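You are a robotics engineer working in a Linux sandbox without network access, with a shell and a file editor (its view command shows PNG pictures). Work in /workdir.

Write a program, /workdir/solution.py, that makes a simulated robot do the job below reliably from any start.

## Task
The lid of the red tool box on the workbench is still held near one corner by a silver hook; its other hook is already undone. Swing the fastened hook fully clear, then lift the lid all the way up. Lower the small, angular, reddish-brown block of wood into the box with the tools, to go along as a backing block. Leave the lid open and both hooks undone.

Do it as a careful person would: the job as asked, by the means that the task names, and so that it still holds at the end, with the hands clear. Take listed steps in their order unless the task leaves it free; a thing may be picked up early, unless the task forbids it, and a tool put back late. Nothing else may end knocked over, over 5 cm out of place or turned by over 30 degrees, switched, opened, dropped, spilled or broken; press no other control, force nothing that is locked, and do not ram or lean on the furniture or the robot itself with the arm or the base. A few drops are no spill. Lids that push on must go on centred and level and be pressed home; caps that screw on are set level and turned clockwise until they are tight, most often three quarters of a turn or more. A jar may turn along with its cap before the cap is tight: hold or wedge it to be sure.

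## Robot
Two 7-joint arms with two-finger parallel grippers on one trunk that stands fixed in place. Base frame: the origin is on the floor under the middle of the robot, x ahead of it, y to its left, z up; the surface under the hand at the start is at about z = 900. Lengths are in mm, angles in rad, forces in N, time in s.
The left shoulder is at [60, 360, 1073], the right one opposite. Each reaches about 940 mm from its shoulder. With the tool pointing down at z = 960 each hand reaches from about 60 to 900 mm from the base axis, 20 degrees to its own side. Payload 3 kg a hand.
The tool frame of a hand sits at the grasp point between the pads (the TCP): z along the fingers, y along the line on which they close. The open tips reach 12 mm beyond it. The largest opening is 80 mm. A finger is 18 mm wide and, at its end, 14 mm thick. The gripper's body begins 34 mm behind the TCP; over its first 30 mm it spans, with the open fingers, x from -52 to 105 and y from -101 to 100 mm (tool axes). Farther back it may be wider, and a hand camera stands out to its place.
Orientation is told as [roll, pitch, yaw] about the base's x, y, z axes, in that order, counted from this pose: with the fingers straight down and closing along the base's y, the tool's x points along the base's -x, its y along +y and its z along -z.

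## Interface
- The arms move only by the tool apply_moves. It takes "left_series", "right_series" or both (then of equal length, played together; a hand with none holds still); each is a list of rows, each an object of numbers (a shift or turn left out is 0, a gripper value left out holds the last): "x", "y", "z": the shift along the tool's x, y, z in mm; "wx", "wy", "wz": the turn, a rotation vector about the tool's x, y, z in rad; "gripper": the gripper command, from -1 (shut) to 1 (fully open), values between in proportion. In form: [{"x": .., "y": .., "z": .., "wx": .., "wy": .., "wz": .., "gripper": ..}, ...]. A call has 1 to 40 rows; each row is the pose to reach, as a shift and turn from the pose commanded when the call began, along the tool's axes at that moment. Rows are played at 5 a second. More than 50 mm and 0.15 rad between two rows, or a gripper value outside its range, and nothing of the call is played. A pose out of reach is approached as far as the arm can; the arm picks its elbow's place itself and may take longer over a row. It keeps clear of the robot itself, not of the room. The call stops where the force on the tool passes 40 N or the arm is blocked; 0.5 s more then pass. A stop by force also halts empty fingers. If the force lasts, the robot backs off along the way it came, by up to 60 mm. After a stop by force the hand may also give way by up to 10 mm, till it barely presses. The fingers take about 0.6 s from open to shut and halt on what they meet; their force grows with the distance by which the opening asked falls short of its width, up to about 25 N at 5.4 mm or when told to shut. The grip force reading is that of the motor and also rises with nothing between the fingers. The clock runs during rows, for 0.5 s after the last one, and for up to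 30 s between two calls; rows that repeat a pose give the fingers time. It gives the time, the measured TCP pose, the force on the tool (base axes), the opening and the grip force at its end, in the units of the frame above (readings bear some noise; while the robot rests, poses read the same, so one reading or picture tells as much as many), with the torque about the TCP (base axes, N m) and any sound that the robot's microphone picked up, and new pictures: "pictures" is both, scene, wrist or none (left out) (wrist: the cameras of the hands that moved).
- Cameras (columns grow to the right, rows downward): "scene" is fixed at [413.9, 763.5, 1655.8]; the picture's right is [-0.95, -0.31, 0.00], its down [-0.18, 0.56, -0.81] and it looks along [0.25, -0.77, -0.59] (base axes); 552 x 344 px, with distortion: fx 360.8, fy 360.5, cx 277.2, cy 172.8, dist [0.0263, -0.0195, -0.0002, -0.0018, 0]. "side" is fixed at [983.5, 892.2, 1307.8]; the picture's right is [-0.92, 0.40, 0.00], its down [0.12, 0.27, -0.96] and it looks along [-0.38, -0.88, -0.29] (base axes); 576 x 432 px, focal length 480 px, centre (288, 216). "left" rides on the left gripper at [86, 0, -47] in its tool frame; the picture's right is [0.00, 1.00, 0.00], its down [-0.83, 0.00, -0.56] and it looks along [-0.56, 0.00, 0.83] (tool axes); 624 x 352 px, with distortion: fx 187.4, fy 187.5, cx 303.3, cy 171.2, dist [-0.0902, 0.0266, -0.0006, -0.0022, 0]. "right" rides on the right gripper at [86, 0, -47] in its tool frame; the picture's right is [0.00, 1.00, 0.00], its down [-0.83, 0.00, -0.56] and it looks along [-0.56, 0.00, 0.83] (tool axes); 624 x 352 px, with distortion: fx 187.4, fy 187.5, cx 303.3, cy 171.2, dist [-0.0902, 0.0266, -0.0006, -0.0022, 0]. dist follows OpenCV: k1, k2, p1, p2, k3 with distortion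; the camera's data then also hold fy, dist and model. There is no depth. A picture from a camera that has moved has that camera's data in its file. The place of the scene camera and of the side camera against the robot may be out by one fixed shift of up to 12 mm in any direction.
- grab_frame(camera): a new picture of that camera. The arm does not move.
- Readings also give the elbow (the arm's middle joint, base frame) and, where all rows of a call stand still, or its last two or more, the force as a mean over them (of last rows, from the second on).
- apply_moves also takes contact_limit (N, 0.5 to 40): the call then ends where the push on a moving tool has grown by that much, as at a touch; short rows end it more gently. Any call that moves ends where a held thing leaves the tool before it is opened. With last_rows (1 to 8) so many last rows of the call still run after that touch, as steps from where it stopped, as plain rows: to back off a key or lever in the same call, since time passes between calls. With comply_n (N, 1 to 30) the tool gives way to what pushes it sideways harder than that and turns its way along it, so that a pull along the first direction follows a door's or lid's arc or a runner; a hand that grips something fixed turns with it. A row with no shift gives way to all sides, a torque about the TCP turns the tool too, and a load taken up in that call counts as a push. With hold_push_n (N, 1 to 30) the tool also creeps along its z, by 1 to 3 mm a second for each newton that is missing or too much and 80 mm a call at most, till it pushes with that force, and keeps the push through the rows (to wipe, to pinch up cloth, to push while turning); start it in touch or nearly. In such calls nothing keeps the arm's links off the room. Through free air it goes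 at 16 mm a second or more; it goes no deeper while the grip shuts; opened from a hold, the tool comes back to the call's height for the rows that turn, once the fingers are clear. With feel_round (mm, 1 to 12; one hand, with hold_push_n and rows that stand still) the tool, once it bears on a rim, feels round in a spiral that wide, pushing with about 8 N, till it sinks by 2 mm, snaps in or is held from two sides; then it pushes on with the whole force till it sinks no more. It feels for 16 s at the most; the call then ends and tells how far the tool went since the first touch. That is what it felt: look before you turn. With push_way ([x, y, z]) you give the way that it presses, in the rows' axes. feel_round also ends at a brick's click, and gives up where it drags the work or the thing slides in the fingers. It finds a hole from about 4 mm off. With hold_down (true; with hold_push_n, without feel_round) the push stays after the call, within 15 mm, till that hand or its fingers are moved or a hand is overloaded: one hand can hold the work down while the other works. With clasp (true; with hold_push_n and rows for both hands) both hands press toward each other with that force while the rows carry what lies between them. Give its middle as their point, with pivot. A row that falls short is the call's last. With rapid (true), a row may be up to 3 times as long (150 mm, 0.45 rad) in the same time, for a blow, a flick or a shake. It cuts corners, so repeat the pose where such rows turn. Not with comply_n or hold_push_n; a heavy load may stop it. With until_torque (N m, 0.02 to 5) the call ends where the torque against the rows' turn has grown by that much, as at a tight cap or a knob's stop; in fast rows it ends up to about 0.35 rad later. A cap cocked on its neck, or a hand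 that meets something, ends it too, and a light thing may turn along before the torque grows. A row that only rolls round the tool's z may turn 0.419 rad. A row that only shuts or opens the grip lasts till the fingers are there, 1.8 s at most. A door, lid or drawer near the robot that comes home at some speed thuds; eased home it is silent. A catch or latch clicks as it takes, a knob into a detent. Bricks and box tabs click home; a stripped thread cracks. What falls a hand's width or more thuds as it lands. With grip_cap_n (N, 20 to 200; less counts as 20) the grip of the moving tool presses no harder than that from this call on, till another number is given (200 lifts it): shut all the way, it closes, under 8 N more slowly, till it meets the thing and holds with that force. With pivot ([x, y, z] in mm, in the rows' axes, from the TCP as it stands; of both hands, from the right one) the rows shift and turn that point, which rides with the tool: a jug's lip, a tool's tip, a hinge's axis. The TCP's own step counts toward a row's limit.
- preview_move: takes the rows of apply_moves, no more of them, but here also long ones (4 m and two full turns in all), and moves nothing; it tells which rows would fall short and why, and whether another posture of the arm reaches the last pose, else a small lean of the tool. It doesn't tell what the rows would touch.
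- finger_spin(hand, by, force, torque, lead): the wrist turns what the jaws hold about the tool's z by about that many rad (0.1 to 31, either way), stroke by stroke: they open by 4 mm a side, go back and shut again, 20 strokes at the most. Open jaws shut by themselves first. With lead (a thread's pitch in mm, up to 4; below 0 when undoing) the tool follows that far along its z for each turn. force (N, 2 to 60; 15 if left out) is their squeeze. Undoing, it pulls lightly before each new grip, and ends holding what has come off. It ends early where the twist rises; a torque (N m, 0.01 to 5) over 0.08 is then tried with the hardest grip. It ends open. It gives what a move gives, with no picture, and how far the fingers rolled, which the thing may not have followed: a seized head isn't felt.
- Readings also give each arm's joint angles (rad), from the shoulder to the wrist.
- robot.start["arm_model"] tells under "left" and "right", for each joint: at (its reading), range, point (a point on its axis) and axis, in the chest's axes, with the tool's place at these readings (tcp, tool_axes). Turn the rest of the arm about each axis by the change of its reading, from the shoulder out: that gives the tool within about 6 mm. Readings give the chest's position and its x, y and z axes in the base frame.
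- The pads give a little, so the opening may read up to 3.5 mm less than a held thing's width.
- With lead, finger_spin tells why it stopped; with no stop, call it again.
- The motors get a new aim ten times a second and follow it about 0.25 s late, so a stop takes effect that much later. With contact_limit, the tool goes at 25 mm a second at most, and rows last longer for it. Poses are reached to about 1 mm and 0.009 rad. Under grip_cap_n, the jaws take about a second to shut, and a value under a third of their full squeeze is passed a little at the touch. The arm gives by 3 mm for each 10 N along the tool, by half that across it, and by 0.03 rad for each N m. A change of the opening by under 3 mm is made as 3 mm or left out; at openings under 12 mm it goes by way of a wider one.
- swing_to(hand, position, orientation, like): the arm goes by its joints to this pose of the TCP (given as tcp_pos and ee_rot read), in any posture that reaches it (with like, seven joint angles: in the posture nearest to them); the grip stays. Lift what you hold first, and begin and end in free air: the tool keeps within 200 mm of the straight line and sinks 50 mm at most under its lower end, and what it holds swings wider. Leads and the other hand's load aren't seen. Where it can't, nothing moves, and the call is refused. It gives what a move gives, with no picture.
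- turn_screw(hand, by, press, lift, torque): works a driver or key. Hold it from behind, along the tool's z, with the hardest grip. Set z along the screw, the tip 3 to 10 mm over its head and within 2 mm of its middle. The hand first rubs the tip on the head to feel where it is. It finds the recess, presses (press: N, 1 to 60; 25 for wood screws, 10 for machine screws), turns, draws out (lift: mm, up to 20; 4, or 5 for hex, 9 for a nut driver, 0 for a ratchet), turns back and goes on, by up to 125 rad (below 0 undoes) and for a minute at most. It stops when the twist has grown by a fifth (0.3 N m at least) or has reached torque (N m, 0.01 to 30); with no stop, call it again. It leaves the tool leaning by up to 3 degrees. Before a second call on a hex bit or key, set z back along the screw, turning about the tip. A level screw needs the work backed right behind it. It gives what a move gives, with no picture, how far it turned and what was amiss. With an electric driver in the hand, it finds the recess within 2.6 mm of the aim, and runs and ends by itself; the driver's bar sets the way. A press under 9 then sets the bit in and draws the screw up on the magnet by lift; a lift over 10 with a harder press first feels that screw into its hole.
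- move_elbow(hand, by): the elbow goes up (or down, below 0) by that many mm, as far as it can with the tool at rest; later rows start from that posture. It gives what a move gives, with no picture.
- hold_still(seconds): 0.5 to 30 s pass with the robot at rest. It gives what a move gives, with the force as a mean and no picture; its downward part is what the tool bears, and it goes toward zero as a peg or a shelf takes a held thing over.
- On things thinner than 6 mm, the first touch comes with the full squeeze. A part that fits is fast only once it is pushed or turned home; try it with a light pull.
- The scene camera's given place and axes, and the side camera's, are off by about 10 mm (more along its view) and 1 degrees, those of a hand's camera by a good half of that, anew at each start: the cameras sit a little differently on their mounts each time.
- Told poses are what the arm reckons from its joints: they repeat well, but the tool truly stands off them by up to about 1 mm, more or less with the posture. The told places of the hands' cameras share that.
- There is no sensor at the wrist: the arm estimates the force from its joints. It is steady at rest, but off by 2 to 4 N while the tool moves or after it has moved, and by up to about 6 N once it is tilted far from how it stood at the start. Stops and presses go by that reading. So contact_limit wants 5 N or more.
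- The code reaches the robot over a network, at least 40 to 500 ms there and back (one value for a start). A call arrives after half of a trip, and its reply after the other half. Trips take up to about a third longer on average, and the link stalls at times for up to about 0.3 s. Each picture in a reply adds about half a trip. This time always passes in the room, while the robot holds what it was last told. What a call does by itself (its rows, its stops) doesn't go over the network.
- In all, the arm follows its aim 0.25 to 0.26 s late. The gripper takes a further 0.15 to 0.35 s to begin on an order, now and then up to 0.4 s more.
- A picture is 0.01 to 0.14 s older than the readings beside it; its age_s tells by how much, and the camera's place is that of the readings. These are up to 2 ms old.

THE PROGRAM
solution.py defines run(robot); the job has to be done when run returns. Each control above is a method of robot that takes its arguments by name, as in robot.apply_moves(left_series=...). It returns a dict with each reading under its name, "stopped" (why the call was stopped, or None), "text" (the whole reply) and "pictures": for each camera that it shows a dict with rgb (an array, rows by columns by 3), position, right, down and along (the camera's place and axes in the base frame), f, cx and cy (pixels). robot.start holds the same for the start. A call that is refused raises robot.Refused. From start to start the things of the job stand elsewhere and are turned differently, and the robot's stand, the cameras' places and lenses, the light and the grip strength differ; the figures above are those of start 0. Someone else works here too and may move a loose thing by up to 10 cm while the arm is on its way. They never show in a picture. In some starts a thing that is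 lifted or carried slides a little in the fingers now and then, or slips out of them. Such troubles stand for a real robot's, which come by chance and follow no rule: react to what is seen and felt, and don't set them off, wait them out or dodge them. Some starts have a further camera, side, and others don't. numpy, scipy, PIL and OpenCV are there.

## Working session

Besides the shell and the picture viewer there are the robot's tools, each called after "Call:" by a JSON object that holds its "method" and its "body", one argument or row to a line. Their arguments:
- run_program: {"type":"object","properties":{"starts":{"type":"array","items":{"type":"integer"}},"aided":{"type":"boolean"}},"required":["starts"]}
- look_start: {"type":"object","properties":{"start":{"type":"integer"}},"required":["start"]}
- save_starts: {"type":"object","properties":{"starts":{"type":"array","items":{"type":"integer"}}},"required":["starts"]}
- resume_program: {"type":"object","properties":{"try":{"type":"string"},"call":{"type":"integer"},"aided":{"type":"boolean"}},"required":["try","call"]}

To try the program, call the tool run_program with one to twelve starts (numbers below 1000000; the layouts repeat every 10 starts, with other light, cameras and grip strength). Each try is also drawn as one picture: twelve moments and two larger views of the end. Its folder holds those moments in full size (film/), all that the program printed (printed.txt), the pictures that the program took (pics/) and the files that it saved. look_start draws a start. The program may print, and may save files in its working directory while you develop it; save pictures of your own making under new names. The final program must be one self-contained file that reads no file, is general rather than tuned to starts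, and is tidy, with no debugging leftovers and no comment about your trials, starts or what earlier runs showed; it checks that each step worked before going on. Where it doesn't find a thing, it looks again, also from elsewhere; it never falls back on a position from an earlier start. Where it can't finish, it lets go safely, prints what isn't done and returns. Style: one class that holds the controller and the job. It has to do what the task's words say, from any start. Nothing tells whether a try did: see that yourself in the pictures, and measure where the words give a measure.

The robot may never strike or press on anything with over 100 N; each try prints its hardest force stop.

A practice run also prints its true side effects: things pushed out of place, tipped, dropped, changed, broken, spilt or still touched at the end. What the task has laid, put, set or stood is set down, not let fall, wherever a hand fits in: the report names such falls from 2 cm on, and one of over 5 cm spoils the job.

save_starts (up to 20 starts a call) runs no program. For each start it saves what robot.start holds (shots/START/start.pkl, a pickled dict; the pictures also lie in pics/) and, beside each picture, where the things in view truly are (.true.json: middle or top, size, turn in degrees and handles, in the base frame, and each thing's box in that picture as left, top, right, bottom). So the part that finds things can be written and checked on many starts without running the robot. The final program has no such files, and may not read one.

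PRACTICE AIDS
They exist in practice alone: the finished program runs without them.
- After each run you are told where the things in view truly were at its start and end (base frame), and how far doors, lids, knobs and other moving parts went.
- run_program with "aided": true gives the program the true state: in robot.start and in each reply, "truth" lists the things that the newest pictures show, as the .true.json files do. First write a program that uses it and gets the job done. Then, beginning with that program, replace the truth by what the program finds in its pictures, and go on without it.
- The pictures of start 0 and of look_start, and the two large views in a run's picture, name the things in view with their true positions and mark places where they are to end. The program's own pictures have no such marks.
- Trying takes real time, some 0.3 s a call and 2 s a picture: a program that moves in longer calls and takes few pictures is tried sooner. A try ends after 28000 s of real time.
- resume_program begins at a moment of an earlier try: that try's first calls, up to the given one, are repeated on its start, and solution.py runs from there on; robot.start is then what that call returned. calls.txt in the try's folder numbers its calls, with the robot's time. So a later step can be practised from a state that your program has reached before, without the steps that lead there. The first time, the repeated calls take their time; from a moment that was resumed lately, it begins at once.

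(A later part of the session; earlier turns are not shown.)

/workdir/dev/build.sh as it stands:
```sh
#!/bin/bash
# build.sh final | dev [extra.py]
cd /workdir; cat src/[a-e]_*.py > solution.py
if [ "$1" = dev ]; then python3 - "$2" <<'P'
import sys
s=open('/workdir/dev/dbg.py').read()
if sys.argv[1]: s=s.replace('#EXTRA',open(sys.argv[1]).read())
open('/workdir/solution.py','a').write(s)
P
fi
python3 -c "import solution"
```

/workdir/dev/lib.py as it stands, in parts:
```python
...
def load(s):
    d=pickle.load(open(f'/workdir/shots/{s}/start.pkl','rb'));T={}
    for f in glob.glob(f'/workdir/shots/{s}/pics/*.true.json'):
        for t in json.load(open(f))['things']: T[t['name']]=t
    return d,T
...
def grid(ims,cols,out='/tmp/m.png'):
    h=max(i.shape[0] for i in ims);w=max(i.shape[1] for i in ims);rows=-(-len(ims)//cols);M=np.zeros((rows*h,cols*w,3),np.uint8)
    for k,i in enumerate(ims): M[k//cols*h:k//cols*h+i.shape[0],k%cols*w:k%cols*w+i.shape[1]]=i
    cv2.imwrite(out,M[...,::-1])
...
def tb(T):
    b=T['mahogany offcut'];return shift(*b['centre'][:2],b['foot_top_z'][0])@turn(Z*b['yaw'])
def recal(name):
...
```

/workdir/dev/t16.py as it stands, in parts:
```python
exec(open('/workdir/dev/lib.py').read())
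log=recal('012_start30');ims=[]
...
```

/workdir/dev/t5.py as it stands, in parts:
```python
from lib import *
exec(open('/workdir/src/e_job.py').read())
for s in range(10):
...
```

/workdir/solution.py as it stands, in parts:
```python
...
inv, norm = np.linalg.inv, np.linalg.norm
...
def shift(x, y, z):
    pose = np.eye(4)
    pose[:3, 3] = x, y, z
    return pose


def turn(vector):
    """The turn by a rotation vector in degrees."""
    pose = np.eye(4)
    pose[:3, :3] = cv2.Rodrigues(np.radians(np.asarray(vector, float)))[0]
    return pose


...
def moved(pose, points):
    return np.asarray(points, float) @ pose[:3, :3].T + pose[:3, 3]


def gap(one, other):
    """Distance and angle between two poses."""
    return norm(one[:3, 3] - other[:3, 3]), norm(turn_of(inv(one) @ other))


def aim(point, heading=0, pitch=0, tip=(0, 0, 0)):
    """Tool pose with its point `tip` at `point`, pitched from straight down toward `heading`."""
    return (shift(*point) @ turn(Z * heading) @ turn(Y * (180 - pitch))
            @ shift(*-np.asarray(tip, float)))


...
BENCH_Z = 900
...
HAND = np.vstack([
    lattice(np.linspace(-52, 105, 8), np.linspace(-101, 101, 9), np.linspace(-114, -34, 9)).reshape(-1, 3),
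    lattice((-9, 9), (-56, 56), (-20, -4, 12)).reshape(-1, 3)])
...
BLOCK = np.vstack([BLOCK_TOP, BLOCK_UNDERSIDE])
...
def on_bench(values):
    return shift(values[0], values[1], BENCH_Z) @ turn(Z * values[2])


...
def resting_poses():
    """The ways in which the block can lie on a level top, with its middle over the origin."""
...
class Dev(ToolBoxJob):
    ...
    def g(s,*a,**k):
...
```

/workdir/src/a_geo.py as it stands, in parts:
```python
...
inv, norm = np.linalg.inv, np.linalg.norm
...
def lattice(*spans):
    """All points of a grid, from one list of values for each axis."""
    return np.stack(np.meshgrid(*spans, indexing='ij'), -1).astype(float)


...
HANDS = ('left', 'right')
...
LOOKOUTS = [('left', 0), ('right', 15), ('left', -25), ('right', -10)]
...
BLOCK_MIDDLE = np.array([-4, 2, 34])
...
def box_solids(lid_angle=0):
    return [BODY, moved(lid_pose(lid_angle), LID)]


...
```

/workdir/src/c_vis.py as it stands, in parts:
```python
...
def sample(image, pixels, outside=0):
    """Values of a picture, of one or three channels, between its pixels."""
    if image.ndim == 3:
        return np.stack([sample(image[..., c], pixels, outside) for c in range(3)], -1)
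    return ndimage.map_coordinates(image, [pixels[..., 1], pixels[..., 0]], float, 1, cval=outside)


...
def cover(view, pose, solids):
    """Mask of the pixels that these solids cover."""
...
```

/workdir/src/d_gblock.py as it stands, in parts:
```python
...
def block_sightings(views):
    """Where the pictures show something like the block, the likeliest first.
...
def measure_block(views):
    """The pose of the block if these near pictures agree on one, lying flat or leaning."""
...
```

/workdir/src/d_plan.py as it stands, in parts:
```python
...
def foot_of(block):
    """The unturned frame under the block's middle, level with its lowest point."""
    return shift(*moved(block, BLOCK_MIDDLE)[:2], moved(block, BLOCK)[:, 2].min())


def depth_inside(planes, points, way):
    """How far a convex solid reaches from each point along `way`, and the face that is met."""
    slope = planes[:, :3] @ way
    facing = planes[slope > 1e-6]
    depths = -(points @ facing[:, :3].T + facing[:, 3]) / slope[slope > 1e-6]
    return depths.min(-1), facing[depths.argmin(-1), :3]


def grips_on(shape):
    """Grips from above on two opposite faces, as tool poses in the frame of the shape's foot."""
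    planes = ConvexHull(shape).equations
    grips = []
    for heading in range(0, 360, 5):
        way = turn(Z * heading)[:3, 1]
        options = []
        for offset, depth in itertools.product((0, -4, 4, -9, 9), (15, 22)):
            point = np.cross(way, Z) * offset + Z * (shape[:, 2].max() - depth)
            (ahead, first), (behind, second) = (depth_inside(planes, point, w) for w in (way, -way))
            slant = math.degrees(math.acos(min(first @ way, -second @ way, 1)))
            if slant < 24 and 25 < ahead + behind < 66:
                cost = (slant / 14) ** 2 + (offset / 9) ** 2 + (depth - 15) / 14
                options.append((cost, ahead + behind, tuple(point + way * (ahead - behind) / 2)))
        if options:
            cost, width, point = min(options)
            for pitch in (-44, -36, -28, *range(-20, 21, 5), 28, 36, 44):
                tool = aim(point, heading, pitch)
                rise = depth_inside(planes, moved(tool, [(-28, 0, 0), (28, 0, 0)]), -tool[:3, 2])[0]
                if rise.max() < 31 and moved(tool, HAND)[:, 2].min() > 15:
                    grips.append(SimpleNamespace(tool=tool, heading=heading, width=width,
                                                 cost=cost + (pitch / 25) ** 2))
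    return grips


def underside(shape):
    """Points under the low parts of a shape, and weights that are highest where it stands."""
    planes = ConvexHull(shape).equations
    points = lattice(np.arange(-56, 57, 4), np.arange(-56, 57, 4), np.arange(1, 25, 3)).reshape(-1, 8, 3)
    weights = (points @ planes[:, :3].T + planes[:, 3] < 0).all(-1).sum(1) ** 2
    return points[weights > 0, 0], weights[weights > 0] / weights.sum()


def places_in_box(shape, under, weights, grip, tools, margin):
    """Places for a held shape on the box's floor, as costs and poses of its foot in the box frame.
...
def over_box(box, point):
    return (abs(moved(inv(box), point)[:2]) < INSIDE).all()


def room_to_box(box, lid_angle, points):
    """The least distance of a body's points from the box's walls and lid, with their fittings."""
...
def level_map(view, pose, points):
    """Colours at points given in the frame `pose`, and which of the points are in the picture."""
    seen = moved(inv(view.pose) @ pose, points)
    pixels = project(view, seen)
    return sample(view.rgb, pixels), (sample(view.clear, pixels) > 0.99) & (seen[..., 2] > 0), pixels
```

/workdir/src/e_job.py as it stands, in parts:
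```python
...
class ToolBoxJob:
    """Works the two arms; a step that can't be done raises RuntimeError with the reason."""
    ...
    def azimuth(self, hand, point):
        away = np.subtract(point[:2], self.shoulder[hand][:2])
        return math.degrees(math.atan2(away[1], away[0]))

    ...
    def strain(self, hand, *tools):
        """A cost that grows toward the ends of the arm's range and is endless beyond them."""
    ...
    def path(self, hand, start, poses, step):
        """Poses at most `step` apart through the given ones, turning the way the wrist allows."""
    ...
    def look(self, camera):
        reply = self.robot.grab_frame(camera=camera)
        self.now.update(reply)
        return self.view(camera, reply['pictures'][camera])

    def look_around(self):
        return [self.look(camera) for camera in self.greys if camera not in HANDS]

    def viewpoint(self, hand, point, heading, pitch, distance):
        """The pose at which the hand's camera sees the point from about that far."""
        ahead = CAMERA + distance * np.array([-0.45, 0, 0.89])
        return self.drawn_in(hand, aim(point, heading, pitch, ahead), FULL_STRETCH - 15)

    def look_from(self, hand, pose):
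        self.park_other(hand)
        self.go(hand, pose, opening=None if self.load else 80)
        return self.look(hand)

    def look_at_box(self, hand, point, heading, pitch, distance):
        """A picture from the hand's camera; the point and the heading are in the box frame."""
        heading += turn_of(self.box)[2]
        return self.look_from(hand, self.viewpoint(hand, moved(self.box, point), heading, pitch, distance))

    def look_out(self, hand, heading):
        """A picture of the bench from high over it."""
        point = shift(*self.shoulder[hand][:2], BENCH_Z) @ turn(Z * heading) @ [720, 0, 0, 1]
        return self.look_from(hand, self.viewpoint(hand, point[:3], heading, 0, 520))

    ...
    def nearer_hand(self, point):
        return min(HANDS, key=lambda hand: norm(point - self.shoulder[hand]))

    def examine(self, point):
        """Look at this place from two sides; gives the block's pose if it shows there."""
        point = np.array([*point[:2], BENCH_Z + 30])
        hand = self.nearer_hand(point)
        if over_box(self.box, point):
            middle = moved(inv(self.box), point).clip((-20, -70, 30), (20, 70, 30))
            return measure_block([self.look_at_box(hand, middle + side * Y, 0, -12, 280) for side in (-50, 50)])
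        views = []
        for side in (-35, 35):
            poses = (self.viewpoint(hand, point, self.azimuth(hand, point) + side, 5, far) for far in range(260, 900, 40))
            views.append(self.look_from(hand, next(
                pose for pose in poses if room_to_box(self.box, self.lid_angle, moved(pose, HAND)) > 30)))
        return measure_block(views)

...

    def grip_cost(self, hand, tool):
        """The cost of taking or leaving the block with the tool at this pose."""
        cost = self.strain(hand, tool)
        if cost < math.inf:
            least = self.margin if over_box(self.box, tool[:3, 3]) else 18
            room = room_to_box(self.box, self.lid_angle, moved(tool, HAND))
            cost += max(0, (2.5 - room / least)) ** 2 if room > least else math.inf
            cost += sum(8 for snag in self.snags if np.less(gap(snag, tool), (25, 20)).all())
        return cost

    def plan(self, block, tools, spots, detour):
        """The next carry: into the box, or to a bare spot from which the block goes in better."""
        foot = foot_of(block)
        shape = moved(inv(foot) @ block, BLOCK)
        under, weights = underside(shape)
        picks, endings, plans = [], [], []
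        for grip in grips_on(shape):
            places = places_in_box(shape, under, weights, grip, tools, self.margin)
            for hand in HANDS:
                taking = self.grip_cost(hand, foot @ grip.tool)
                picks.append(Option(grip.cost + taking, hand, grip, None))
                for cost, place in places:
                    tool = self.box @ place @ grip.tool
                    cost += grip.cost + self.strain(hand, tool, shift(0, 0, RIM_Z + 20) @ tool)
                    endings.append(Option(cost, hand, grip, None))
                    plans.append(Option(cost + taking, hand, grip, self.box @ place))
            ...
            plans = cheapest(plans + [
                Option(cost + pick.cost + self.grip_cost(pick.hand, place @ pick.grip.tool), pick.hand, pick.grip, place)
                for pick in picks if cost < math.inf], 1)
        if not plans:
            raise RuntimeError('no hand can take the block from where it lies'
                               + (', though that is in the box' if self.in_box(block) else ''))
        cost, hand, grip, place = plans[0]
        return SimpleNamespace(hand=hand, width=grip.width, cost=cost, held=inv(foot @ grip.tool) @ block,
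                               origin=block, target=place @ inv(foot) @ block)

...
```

View /tmp/m.png

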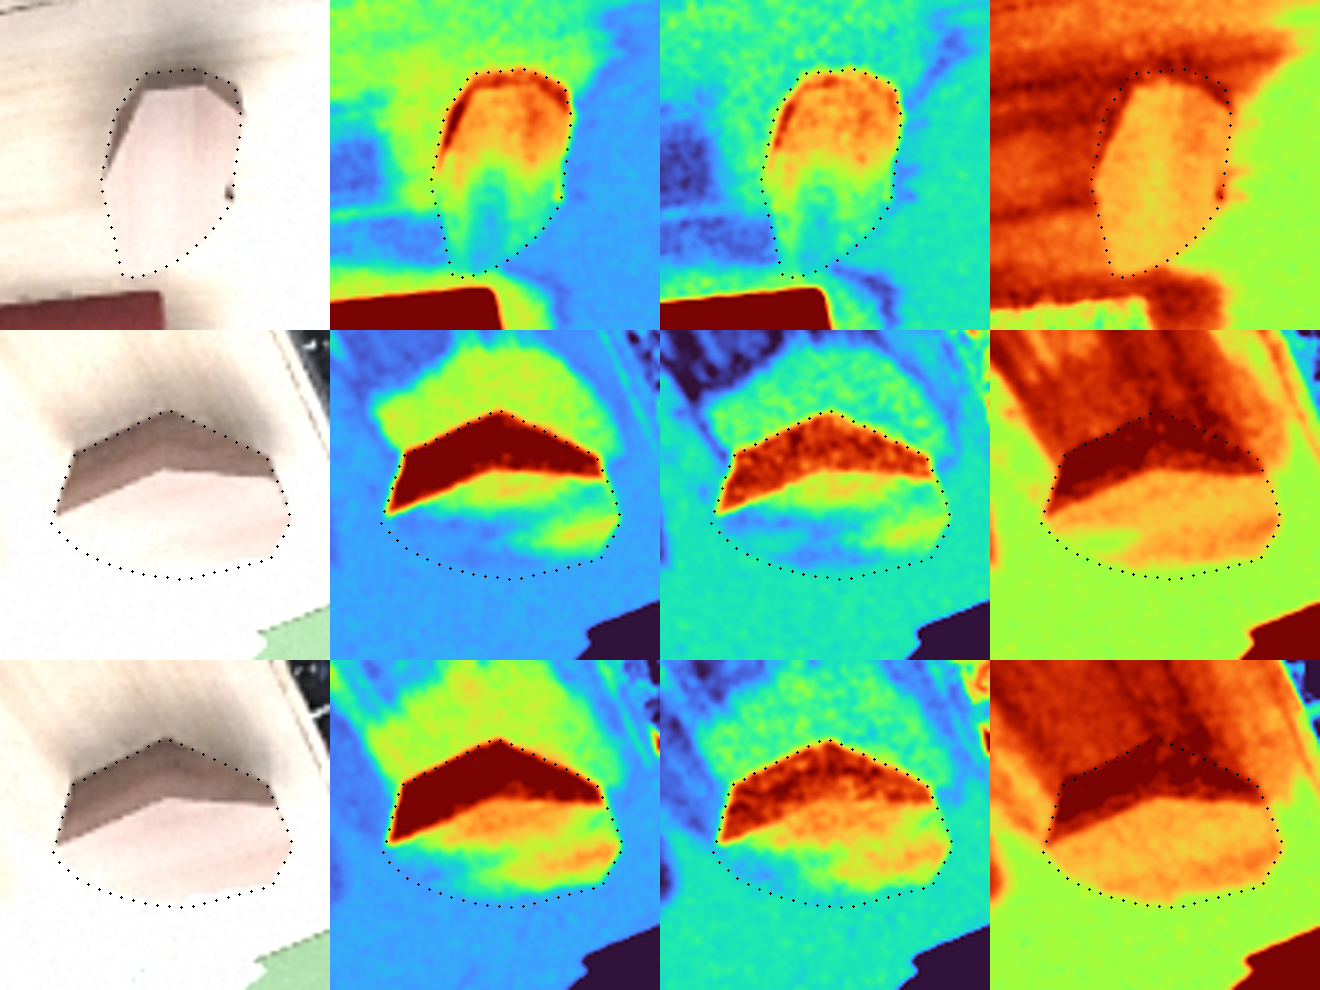

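```bash
cd /workdir; python3 - <<'E'
p='src/d_plan.py';s=open(p).read()
a=s.index("def grips_on(shape):");b=s.index("def underside(shape):")
s=s[:a]+'''def grips_on(shape):
    """Grips from above on two opposite faces, as tool poses in the frame of the shape's foot."""
    planes = ConvexHull(shape).equations
    grips = []
    for heading in range(0, 360, 5):
        way = turn(Z * heading)[:3, 1]
        holds = []
        for offset, depth in itertools.product((0, -4, 4, -9, 9), (10, 15, 22)):
            point = np.cross(way, Z) * offset + Z * (shape[:, 2].max() - depth)
            (ahead, first), (behind, second) = (depth_inside(planes, point, w) for w in (way, -way))
            slant = math.degrees(math.acos(min(first @ way, -second @ way, 1)))
            if slant < 24 and 25 < ahead + behind < 66:
                cost = (slant / 14) ** 2 + (offset / 9) ** 2 + max((depth - 15) / 14, (15 - depth) / 3)
                holds.append((cost, ahead + behind, tuple(point + way * (ahead - behind) / 2)))
        for pitch in (-44, -36, -28, *range(-20, 21, 5), 28, 36, 44):
            for cost, width, point in sorted(holds):
                tool = aim(point, heading, pitch)
                rise = depth_inside(planes, moved(tool, [(-28, 0, 0), (28, 0, 0)]), -tool[:3, 2])[0]
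                if rise.max() < 31 and moved(tool, HAND)[:, 2].min() > 15:
                    grips.append(SimpleNamespace(tool=tool, heading=heading, width=width,
                                                 cost=cost + (pitch / 25) ** 2))
                    break
    return grips


def rest_for(block):
    """The resting pose nearest to the block's tilt in which it can be gripped, and those grips."""
    for rest in sorted(resting_poses(), key=lambda rest: -rest[2, :3] @ block[2, :3]):
        grips = grips_on(moved(rest, BLOCK))
        if grips:
            return rest, grips


'''+s[b:]
open(p,'w').write(s)
p='src/e_job.py';s=open(p).read()
s=s.replace("""        foot = foot_of(block)
        shape = moved(inv(foot) @ block, BLOCK)
        under, weights = underside(shape)
        picks, endings, plans = [], [], []
        for grip in grips_on(shape):
""","""        rest, grips = rest_for(block)
        foot, shape = block @ inv(rest), moved(rest, BLOCK)
        under, weights = underside(shape)
        picks, endings, plans = [], [], []
        for grip in grips:
""")
s=s.replace("target=place @ inv(foot) @ block)","target=place @ rest)")
s=s.replace("""        cost = self.strain(hand, tool)
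        if cost < math.inf:
            least = self.margin if over_box(self.box, tool[:3, 3]) else 18
            room = room_to_box(self.box, self.lid_angle, moved(tool, HAND))
            cost += max(0, (2.5 - room / least)) ** 2 if room > least else math.inf
            cost += sum(8 for snag in self.snags if np.less(gap(snag, tool), (25, 20)).all())
        return cost
""","""        strain, bulk, slope = self.strain(hand, tool), moved(tool, HAND), abs(tool[2, 1])
        if strain == math.inf or slope > 0.42 or bulk[:, 2].min() < BENCH_Z + 10:
            return math.inf
        least = self.margin if over_box(self.box, tool[:3, 3]) else 18
        room = room_to_box(self.box, self.lid_angle, bulk) / least
        snags = sum(np.less(gap(snag, tool), (25, 20)).all() for snag in self.snags)
        return strain + (4 * slope) ** 2 + 8 * snags + max(0, 2.5 - room) ** 2 if room > 1 else math.inf
""")
open(p,'w').write(s)
E
dev/build.sh final
cat > dev/t17.py <<'E'
import sys,pickle;sys.path.insert(0,'/workdir')
from solution import *
np.set_printoptions(precision=2,suppress=True,linewidth=170)
d=pickle.load(open('/workdir/shots/5/start.pkl','rb'))
job=ToolBoxJob(SimpleNamespace(start=d));job.box=on_bench([715,-166,-63]);job.lid_angle=105
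for P in resting_poses():
    rest,grips=rest_for(P)
    print('down',(inv(P)[:3,:3]@-Z),len(grips))
    for r in (740,780,820,860,900):
        row=''
        for yaw in range(0,360,15):
            b=shift(60+r,330,902)@turn(Z*yaw)@P;foot=b@inv(rest)
            c=min(g.cost+job.grip_cost('left',foot@g.tool) for g in grips)
            row+='.' if c==math.inf else str(min(9,int(c)))
        print('  ',r,row)
E
python3 dev/t17.py
```

```text
down [-0.49 -0.87 -0.  ] 226
   740 000000000000000000000000
   780 000000000000000000000000
   820 000000023100000000124100
   860 11111236..311111125...42
   900 533335......43334.......
down [-0.11  0.99 -0.  ] 246
   740 000000000000000000000000
   780 000000000000000000000000
   820 000013310000000012210000
   860 11124...311111124..52111
   900 3347......433346......43
down [0. 0. 1.] 383
   740 000000000000000000000000
   780 000000000000000000000000
   820 000012100000000012100000
   860 111247421111111246521111
   900 3346....64333346....6433
down [-0.06 -1.    0.  ] 234
   740 000000000000000000000000
   780 000000000000000000000000
   820 000001310000000012421000
   860 111125..4211111236...211
   900 33347.....533335......54
down [0.42 0.91 0.  ] 234
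   740 000000000000000000000000
   780 000000000000000000000000
   820 000000133100000000122100
   860 1111124...311111124...21
   900 433347......433346......
down [ 0.75  0.   -0.66] 374
   740 333210000000000000001453
   780 ..6442000000000000136.8.
   820 .....44100000000026.....
   860 .......5400000001.......
   900 ..........600001........
down [ 0.  0. -1.] 374
   740 000000000000000000000000
   780 000000000000000000000000
   820 000000121000000000121000
   860 111112484432222223574211
   900 333346....64333346....53
down [ 0.78 -0.63 -0.  ] 270
   740 000000000000000000000000
   780 000000000000000000000000
   820 013310000000014310000000
   860 24..4211111235..42111111
   900 6....6433335......433334
```

```bash
cd /workdir; python3 - <<'E'
p='src/e_job.py';s=open(p).read()
a=s.index("    def examine(self, point):");b=s.index("    def grip_cost(")
s=s[:a]+'''    def examine(self, point, distance):
        """Look at this place from two sides; gives the block's pose if it shows there."""
        point = np.array([*point[:2], BENCH_Z + 30])
        hand = self.nearer_hand(point)
        if over_box(self.box, point):
            middle = moved(inv(self.box), point).clip((-20, -70, 30), (20, 70, 30))
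            return measure_block([self.look_at_box(hand, middle + side * Y, 0, -12, distance + 20)
                                  for side in (-50, 50)])
        views = []
        for heading in self.azimuth(hand, point) + np.array([-35, 35]):
            poses = (self.viewpoint(hand, point, heading, 5, far) for far in range(distance, 900, 20))
            views.append(self.look_from(hand, next(
                pose for pose in poses if room_to_box(self.box, self.lid_angle, moved(pose, HAND)) > 30)))
        return measure_block(views)

    def places_to_look(self, last):
        """Where the block may be, and from how far to look.

        That is where it was last, wherever something like it shows, and in the box.
        """
        if last is not None:
            yield from itertools.product([moved(last, BLOCK_MIDDLE)], (260, 190))
        for lookout, distance in zip(LOOKOUTS, (260, 230, 300, 210)):
            sightings = block_sightings([self.look_out(*lookout)] + self.look_around())
            yield from [(sighting.point, distance) for sighting in sightings
                        if 300 < norm(sighting.point - self.shoulder[self.nearer_hand(sighting.point)]) < 1050][:2]
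        yield from itertools.product(moved(self.box, [(0, 100, 0), (0, -100, 0)]), (260, 190))

    def find_block(self, last):
        for place in self.places_to_look(last):
            block = self.examine(*place)
            if block is not None:
                return block
        raise RuntimeError('the block was not found')

'''+s[b:]
open(p,'w').write(s)
E
dev/build.sh dev
```

```text
(no output)
```

Call:
{"method": "run_program", "body": {
  "starts": [35,30],
  "aided": true
}}

```text
start 35: the program ran to its end; ended at 350 s after 145 calls; force stops 0; side effects: none; picture: runs/013_start35/film.png
truly, at the start (base frame, mm): right tool box hook middle [567.0, -108.0, 1007.0], turned to 0.0 degrees (shut 0.0, open 80.0); red tool box lid middle [715.0, -166.0, 1049.0], turned to -0.0 degrees (shut 0.0, open 105.0); mahogany offcut middle [917.0, 320.0, 933.0], turned -150.0 degrees; red tool box middle [715.0, -166.0, 957.0], turned -63.0 degrees
truly, at the end (base frame, mm): right tool box hook middle [556.0, -116.0, 988.0], turned to 80.0 degrees (shut 0.0, open 80.0); red tool box lid middle [794.0, -326.0, 1118.0], turned to 105.0 degrees (shut 0.0, open 105.0); mahogany offcut middle [821.0, -112.0, 934.0], turned -128.0 degrees; red tool box middle [714.0, -169.0, 957.0], turned -63.0 degrees
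truly, parts that move: right tool box hook turns from 0 (shut) to 80 (open) degrees: 0 at the start, 0 to 80 on the way, 80 at the end; red tool box lid turns from 0 (shut) to 105 (open) degrees: -0 at the start, -0 to 105 on the way, 105 at the end; left tool box hook turns from 0 (shut) to 80 (open) degrees: 80 at the start, 80 to 80 on the way, 80 at the end; outer handscrew handle turns from 0 (shut) to 360 (open) degrees: -0 at the start, -0 to -0 on the way, -0 at the end; handscrew jaw turns from -12 (shut) to 38 (open) degrees: -0 at the start, -0 to -0 on the way, -0 at the end; inner handscrew handle turns from 0 (shut) to 360 (open) degrees: -0 at the start, -0 to -0 on the way, 0 at the end; blue bar clamp pad slides from 0 (shut) to 25 (open) mm: -0 at the start, -0 to -0 on the way, -0 at the end; blue bar clamp handle turns from 0 (shut) to 360 (open) degrees: -0 at the start, -0 to -0 on the way, -0 at the end
Done: both hooks are undone, the lid is open and the block is in the box.

start 30: the program ran to its end; ended at 296 s after 143 calls; force stops 0; side effects: offcut on the floor; offcut was dropped, not set down; picture: runs/013_start30/film.png
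truly, at the start (base frame, mm): right tool box hook middle [501.0, -145.0, 1007.0], turned to 0.0 degrees (shut 0.0, open 80.0); red tool box lid middle [659.0, -159.0, 1049.0], turned to -0.0 degrees (shut 0.0, open 105.0); mahogany offcut middle [882.0, 373.0, 933.0], turned -180.0 degrees; red tool box middle [659.0, -160.0, 957.0], turned -47.0 degrees; left tool box hook middle [637.0, -17.0, 988.0], turned to 80.0 degrees (shut 0.0, open 80.0)
truly, at the end (base frame, mm): right tool box hook middle [492.0, -154.0, 988.0], turned to 80.0 degrees (shut 0.0, open 80.0); red tool box lid middle [780.0, -289.0, 1118.0], turned to 105.0 degrees (shut 0.0, open 105.0); mahogany offcut middle [869.0, 961.0, 31.0], turned -150.0 degrees; red tool box middle [659.0, -160.0, 957.0], turned -47.0 degrees
truly, parts that move: right tool box hook turns from 0 (shut) to 80 (open) degrees: 0 at the start, 0 to 80 on the way, 80 at the end; red tool box lid turns from 0 (shut) to 105 (open) degrees: -0 at the start, -0 to 105 on the way, 105 at the end; left tool box hook turns from 0 (shut) to 80 (open) degrees: 80 at the start, 80 to 80 on the way, 80 at the end; outer handscrew handle turns from 0 (shut) to 360 (open) degrees: -0 at the start, -0 to -0 on the way, -0 at the end; blue bar clamp pad slides from 0 (shut) to 25 (open) mm: -0 at the start, -0 to -0 on the way, -0 at the end; handscrew jaw turns from -12 (shut) to 38 (open) degrees: -0 at the start, -0 to -0 on the way, -0 at the end; inner handscrew handle turns from 0 (shut) to 360 (open) degrees: -0 at the start, -0 to -0 on the way, 0 at the end; blue bar clamp jaw slides from 0 (shut) to 420 (open) mm: 0 at the start, 0 to 0 on the way, 0 at the end
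Not done: lowering the block into the box (the block was not found).
```

```bash
cd /workdir/runs; cat > ../dev/tr.sh <<'E'
#!/bin/bash
# tr.sh rundir : block-related trace
grep -E '^<|left the tool' /workdir/runs/$1/trace.txt | grep -vE 'box_stands|fit_box|feel_front|survey|find_box|map_tools|free_spots|find_block|undo_hook|_lid|inspect|< pick' | tail -n +3 | sed -E 's/ +/ /g; s/inbox \[[^]]*\]//; s/q\[[^]]*\]//; s/; the commanded.*//' | cut -c1-${2:-170}
E
chmod +x ../dev/tr.sh; ../dev/tr.sh 013_start35; echo; ../dev/tr.sh 013_start30 | head -30; grep -B6 -A2 "left the tool" 013_start30/trace.txt | cut -c1-160
```

```text
< examine (1.4s) at [916.8 317. 934. ] [ 917. 319.4 900.3 0.1 -0. -149.9]  err [ 0.3 0.5 -1.7 0. 0. 0.1] tilt 0
< plan (12.4s) left cost 8.58 w 53.1 pitch 20 target(box) [-244.5 20.3 0. -0. -0. -156.7]
< follow_block [ 916.7 320.2 901.5 0.3 -0.3 -150.1]  err [ 0.2 -0.4 -0.5 0.3 0.2 -0.1] tilt 0
< follow_block [ 917.2 320.5 901.5 0.4 -0.5 -150.3]  err [-0.4 -0.4 -0.5 0.4 0.2 -0.3] tilt 0
 [68] 154.7 left n=8 p[ 911.1 319.6 1032.8] F[ 0.4 1. -1.1] op 0.0  stopped in row 6 (left hand): the held thing left the tool
< deliver (0.0s) [623. 59.9 899.1 0. 0. 140. ]  err [376.4 94.5 -2.9 0. 0. -68. ] tilt 0 -> False
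< examine (1.3s) at [ 911.3 321.2 1020.8] [ 910.6 319.4 900.5 0. -0. -152.7]  err [ 0.7 0.3 -1.5 0. 0. -0.7] tilt 0
< plan (12.5s) left cost 8.60 w 53.0 pitch 20 target(box) [-244.5 20.3 0. -0. -0. -156.7]
< follow_block [ 910.4 320. 901.8 0.2 -0.3 -153.2]  err [ 0.5 -0.3 -0.2 0.3 0.1 -1.2] tilt 0
< follow_block [ 910.9 320.3 901.5 0.5 -0.6 -152.9]  err [-0.1 -0.3 -0.5 0.5 0.3 -0.9] tilt 0
< held err (tool axes) [ 0.5 0.1 -0.5] {'name': 'mahogany offcut', 'centre': [623.0, 60.0, 1036.0], 'size': [95.0, 57.0, 61.0], 'yaw': 141.0, 'tilt': 1, 'foot_top_z': [10
< touch (0.0s) past 0.1
< deliver (0.2s) [623. 59.9 899.1 0. 0. 140. ]  err [-0.1 0.1 -0.9 0. 0. -1. ] tilt 0 -> True
< examine (1.1s) at [ 624.4 55.9 1058.3] [623. 59.9 897.3 0. 0.1 139.9]  err [-0.1 0.1 -2.7 0.1 0. -1.1] tilt 0
< plan (11.6s) right cost 1.28 w 53.4 pitch 15 target(box) [ -2.1 122.6 4. -0. -0. -90. ]
< follow_block [623.5 59.8 899.3 -0.2 0. 140.5]  err [-0.5 -0.1 -0.7 -0. 0.1 -0.5] tilt 0
< follow_block None truth [599. -17. 900. 0. 0. 144.] tilt 0
< examine (1.1s) at [624.8 55.8 931.3] [599.3 -17.7 899. -0. 0. 143. ]  err [-0.7 0.4 -1. 0. 0. -1. ] tilt 0
< plan (12.1s) right cost 8.32 w 53.8 pitch 36 target(box) [ -2.4 120.1 4. 0. 0. -65. ]
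< follow_block [601.9 -15.1 899.1 -0. 0. 142.8]  err [-1.2 -3.2 -0.9 0. 0. -1.2] tilt 0
< follow_block [601.5 -14.9 898.2 -0. -0. 142.5]  err [-0.7 -3.2 -1.8 -0. 0. -1.5] tilt 0
< held err (tool axes) [ 0. 0.7 -1.3] {'name': 'mahogany offcut', 'centre': [821.0, -112.0, 1077.0], 'size': [95.0, 57.0, 61.0], 'yaw': -128.0, 'tilt': 0, 'foot_top_z': [
< touch (0.0s) past 0.0
< deliver (0.3s) [ 820.9 -111.6 903.1 -0. -0. -128.3]  err [-0.3 -0.3 -0.9 0. 0. -0.3] tilt 0 -> True
< examine (1.0s) at [ 826. -109.8 1057.3] [ 820.9 -112. 901.8 0. -0.1 -128.1]  err [ 0. -0. -2.2 0. 0. -0.1] tilt 0

< examine (1.2s) at [882.3 368.4 934. ] [882.6 373.6 900.8 -0. 0.1 179.9]  err [-0.6 -0.6 -1.2 0.1 0. -0.1] tilt 0
< plan (12.1s) left cost 5.92 w 53.0 pitch 15 target(box) [-224.2 201.5 0. -0. -0. -173.3]
< follow_block [882.9 373.9 902.1 -0. 0.4 179.3]  err [-0.9 -0.9 0.1 0.3 0. -0.7] tilt 0
< follow_block [883. 374.1 902. -0.1 0.8 179.3]  err [-1. -1.1 -0. 0.5 0.1 -0.7] tilt 0
 [69] 152.4 left n=8 p[ 882.4 370.6 1049.9] F[1.1 0. 0.3] op 0.0  heard: thud stopped in row 8 (left hand): the held thing left the tool
< deliver (0.0s) [651.6 142.3 898.7 0. 0. 140. ]  err [-503.6 28.3 780.7 0. 0. 62. ] tilt 123 -> False
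< examine (0.4s) at [ 883.1 371.9 1037.9] None truth [ 869. 961. -18. -0. -0. -150.] tilt 90
< examine (0.3s) at [ 883.1 371.9 1037.9] None truth [ 869. 961. -18. -0. -0. -150.] tilt 90
< examine (0.5s) at [ 884.9 -140.8 934. ] None truth [ 869. 961. -18. -0. -0. -150.] tilt 90
< examine (1.0s) at [976.1 571.9 934. ] None truth [ 869. 961. -18. -0. -0. -150.] tilt 90
< examine (1.0s) at [ 883.8 -139.5 934. ] None truth [ 869. 961. -18. -0. -0. -150.] tilt 90
< examine (0.5s) at [ 993.1 -154.8 934. ] None truth [ 869. 961. -18. -0. -0. -150.] tilt 90
< examine (0.9s) at [ 885.8 -138.2 934. ] None truth [ 869. 961. -18. -0. -0. -150.] tilt 90
< examine (1.1s) at [ 885.7 -138.1 934. ] None truth [ 869. 961. -18. -0. -0. -150.] tilt 90
< examine (0.3s) at [731.6 -90.5 898.7] None truth [ 869. 961. -18. -0. -0. -150.] tilt 90
< examine (0.3s) at [731.6 -90.5 898.7] None truth [ 869. 961. -18. -0. -0. -150.] tilt 90
< examine (0.3s) at [ 586.1 -227.7 898.7] None truth [ 869. 961. -18. -0. -0. -150.] tilt 90
< examine (0.3s) at [ 586.1 -227.7 898.7] None truth [ 869. 961. -18. -0. -0. -150.] tilt 90
< follow_block [883.  374.1 902.   -0.1   0.8 179.3] inbox [-234.1  529.     3.2] err [-1.  -1.1 -0.   0.5  0.1 -0.7] tilt 0
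< box_stands (0.0s) [('left', 0.001)] -> True
 [67] 148.1 left n=10 p[886.4 371.  947.6] F[ 0.7  0.4 -1.1] op 80.2 q[ 0.1  1.  -0.2  1.   0.3  1.  -0.6]
 [68] 149.9 left n=1 p[886.4 370.8 947.5] F[ 0.4  0.6 -1.2] op 53.6 q[ 0.1  1.  -0.2  1.   0.3  1.  -0.6]
< pick (0.4s)  -> True
> deliver
 [69] 152.4 left n=8 p[ 882.4  370.6 1049.9] F[1.1 0.  0.3] op 0.0 q[ 0.   0.9 -0.2  0.8  0.3  1.2 -0.6] heard: thud stopped in row 8 (left hand): the held thin
< deliver (0.0s) [651.6 142.3 898.7   0.    0.  140. ] inbox [-224.2  201.5    0. ] err [-503.6   28.3  780.7    0.     0.    62. ] tilt 123 -> False
 [70] 154.0 left n=1 p[ 882.5  370.6 1050.1] F[1.2 0.  0.3] op 80.2 q[ 0.   0.9 -0.2  0.8  0.3  1.2 -0.6]
```

View /workdir/runs/013_start30/film.png

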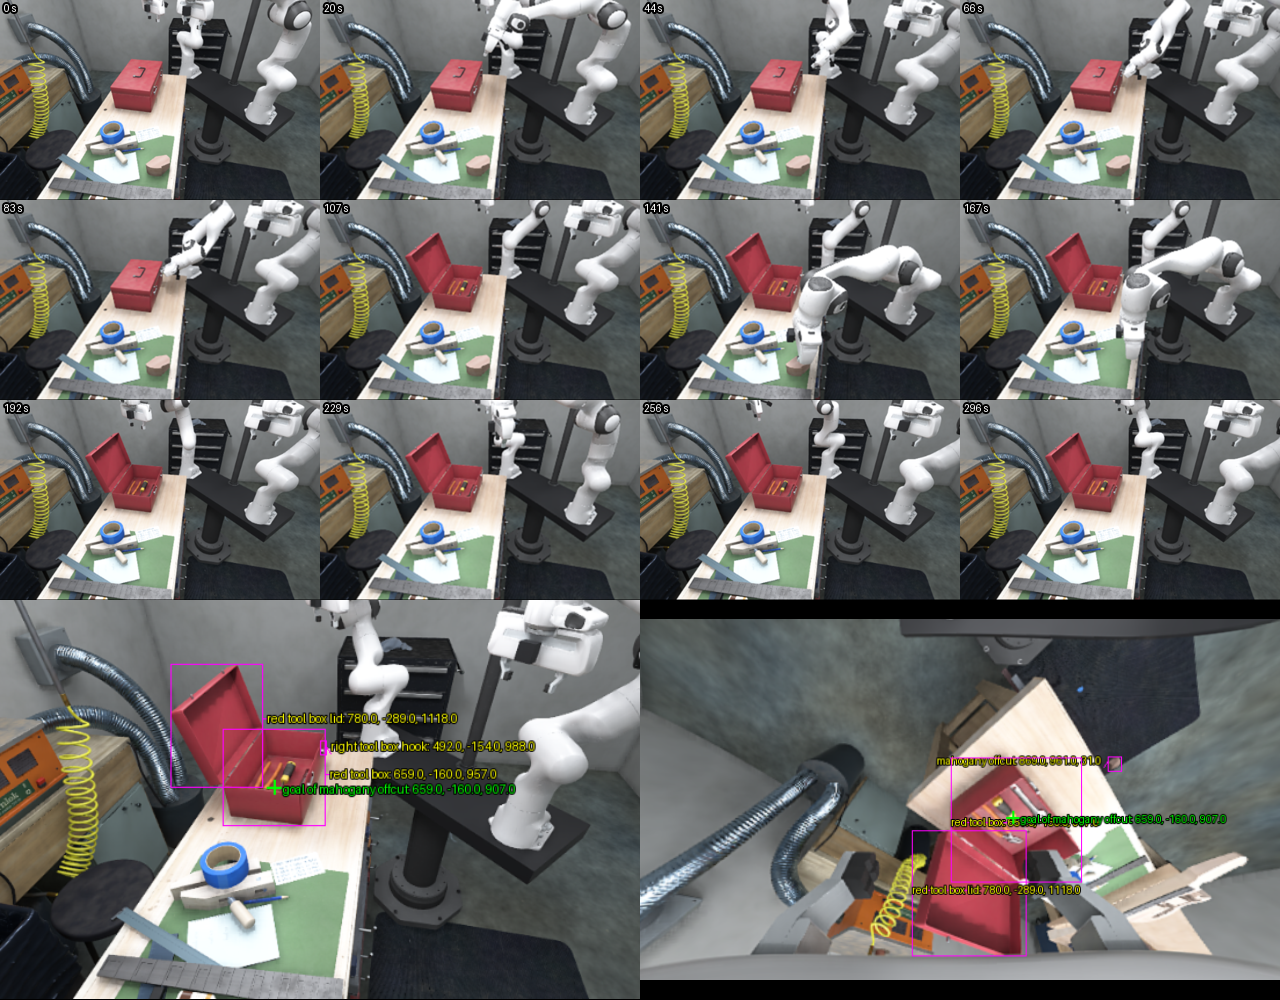

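```bash
cd /workdir; cat > dev/t18.py <<'E'
exec(open('/workdir/dev/lib.py').read())
ims=[]
B=shift(700,100,900)@turn(Z*-45)
cells=lattice(np.arange(330,-210,-2),np.arange(520,-500,-2.),[0])[:,:,0]
for s in range(30,40):
    log=recal(f'012_start{s}')
    L=[l for l in log if l['cam']=='left' and l['stage'] in('free_spots',)]
    v=L[0]['v'];col,seen,_=level_map(v,B,cells)
    im=(col*seen[...,None]).astype(np.uint8).copy()
    def px(p):
        q=moved(inv(B),p);return (int((520-q[1])/2),int((330-q[0])/2))
    box=L[0]['box']
    cv2.polylines(im,[np.array([px(moved(box,(x,y,0))) for x,y in [(-112,-180),(112,-180),(112,180),(-112,180)]])],True,(255,255,0))
    T0=tb(L[0]['truth']);cv2.circle(im,px(T0[:3,3]),4,(255,0,255),-1)
    for l in log:
        if l['stage']=='deliver' and l['cam'] in HANDS: cv2.circle(im,px(l['tool'][:3,3]),4,(0,0,255),-1)
    for h in(360,-360): cv2.circle(im,px(np.array([60,h,900])),400,(0,200,255),1)
    cv2.putText(im,str(s),(5,20),0,.6,(255,255,0),2);ims.append(im)
grid(ims,3)
E
python3 dev/t18.py
```

```text
(no output)
```

View /tmp/m.png

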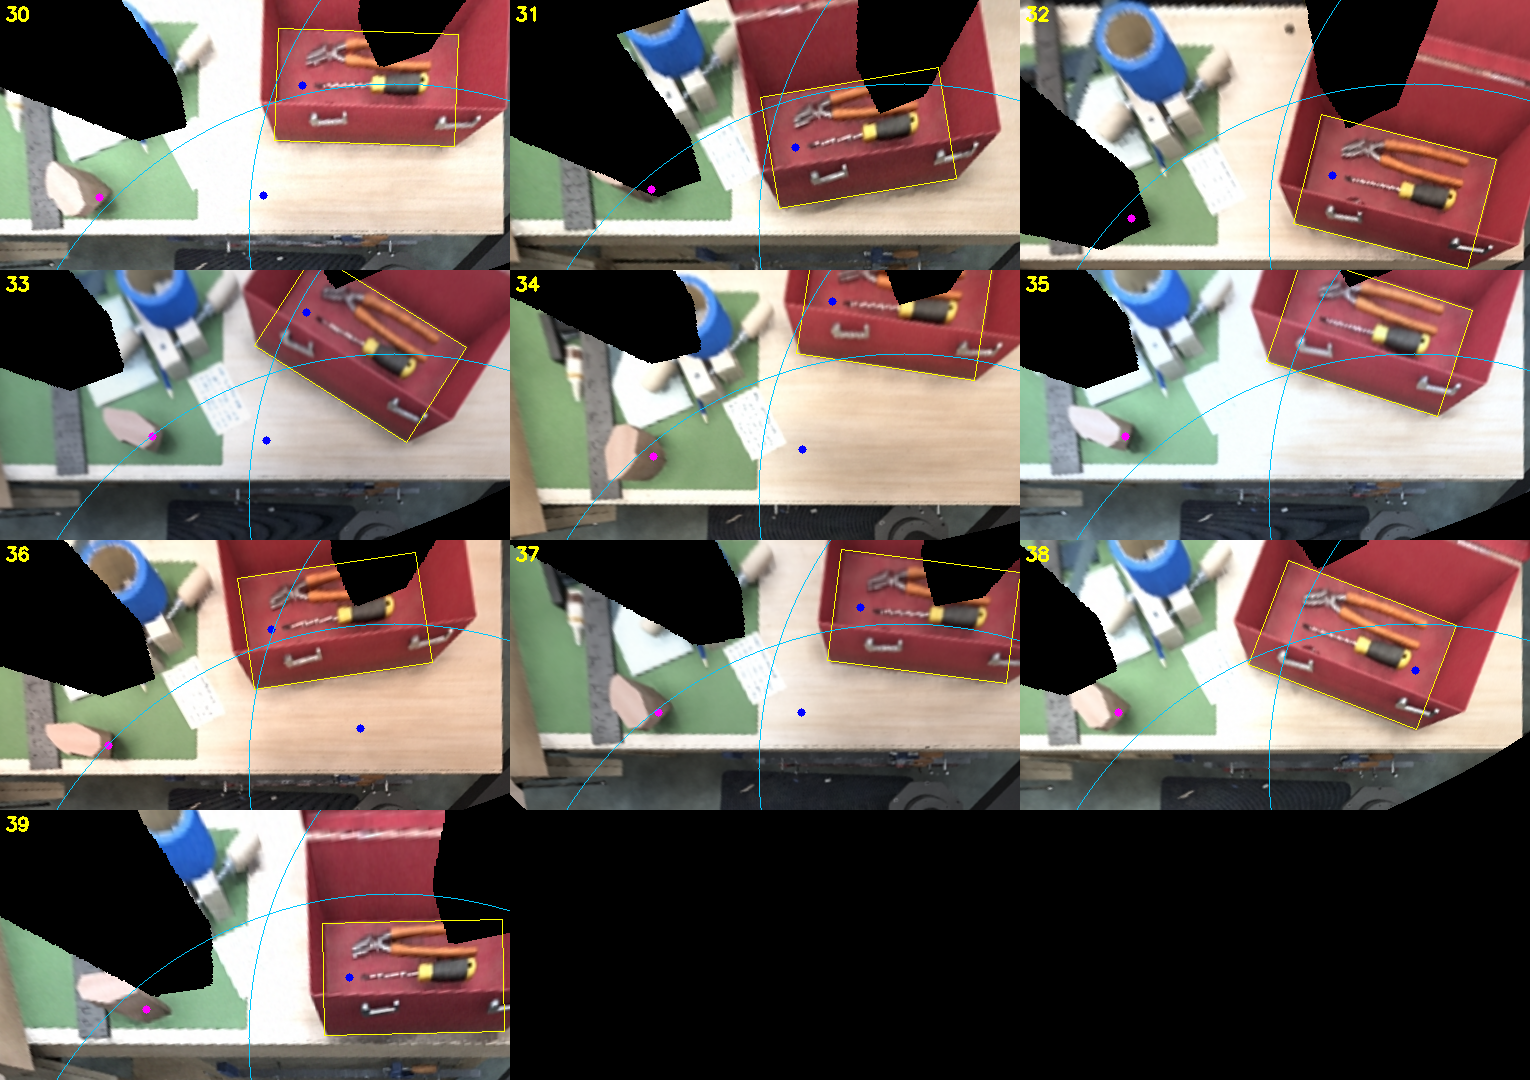

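```bash
cd /workdir; cat > dev/t19.py <<'E'
exec(open('/workdir/dev/lib.py').read())
ims=[]
CELL=4
cells=lattice(np.arange(250,1200,CELL),np.arange(-450,650,CELL),[BENCH_Z+1])[:,:,0]
def survey_bench(views,hidden):
    maps=[]
    for v in views:
        col,seen,px=level_map(v,np.eye(4),cells)
        m=np.zeros(v.clear.shape,bool)
        for pose,solids in hidden: m|=cover(v,pose,solids)
        seen&=sample(ndimage.binary_dilation(m,iterations=3),px)==0
        maps.append((np.log(col+10).astype(np.float32),seen))
    worst=np.zeros(cells.shape[:2]);both=np.zeros(cells.shape[:2],bool)
    for (a,sa),(b,sb) in itertools.combinations(maps,2):
        s=sa&sb
        if s.sum()<200: continue
        gain=np.median((a-b)[s],axis=0);top=math.log(255)
        d=np.minimum(a,top+gain.clip(None,0))-np.minimum(b+gain,top+gain.clip(None,0))
        D=np.hypot(.3*d.mean(-1),norm(np.diff(d),axis=-1))
        worst=np.maximum(worst,D*s);both|=s
    return worst,both,maps
for s in range(30,40):
    log=recal(f'012_start{s}')
    L=[l for l in log if l['cam']=='left' and l['stage'] in('free_spots','find_block','examine')][:4]
    T0=tb(L[0]['truth']);box=L[0]['box']
    w,both,maps=survey_bench([l['v'] for l in L[:2]],[(box,box_solids(105)),(T0,[BLOCK])])
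    im=(np.exp(maps[1][0])-10).clip(0,255).astype(np.uint8)*maps[1][1][...,None]
    t=ndimage.binary_opening(w>.12,np.ones((2,2)))
    im[~both]=im[~both]//3;im[t]=(255,0,0)
    ims.append(np.ascontiguousarray(im[::-1,::-1]))
grid(ims,5)
E
python3 dev/t19.py
```

```text
(no output)
```

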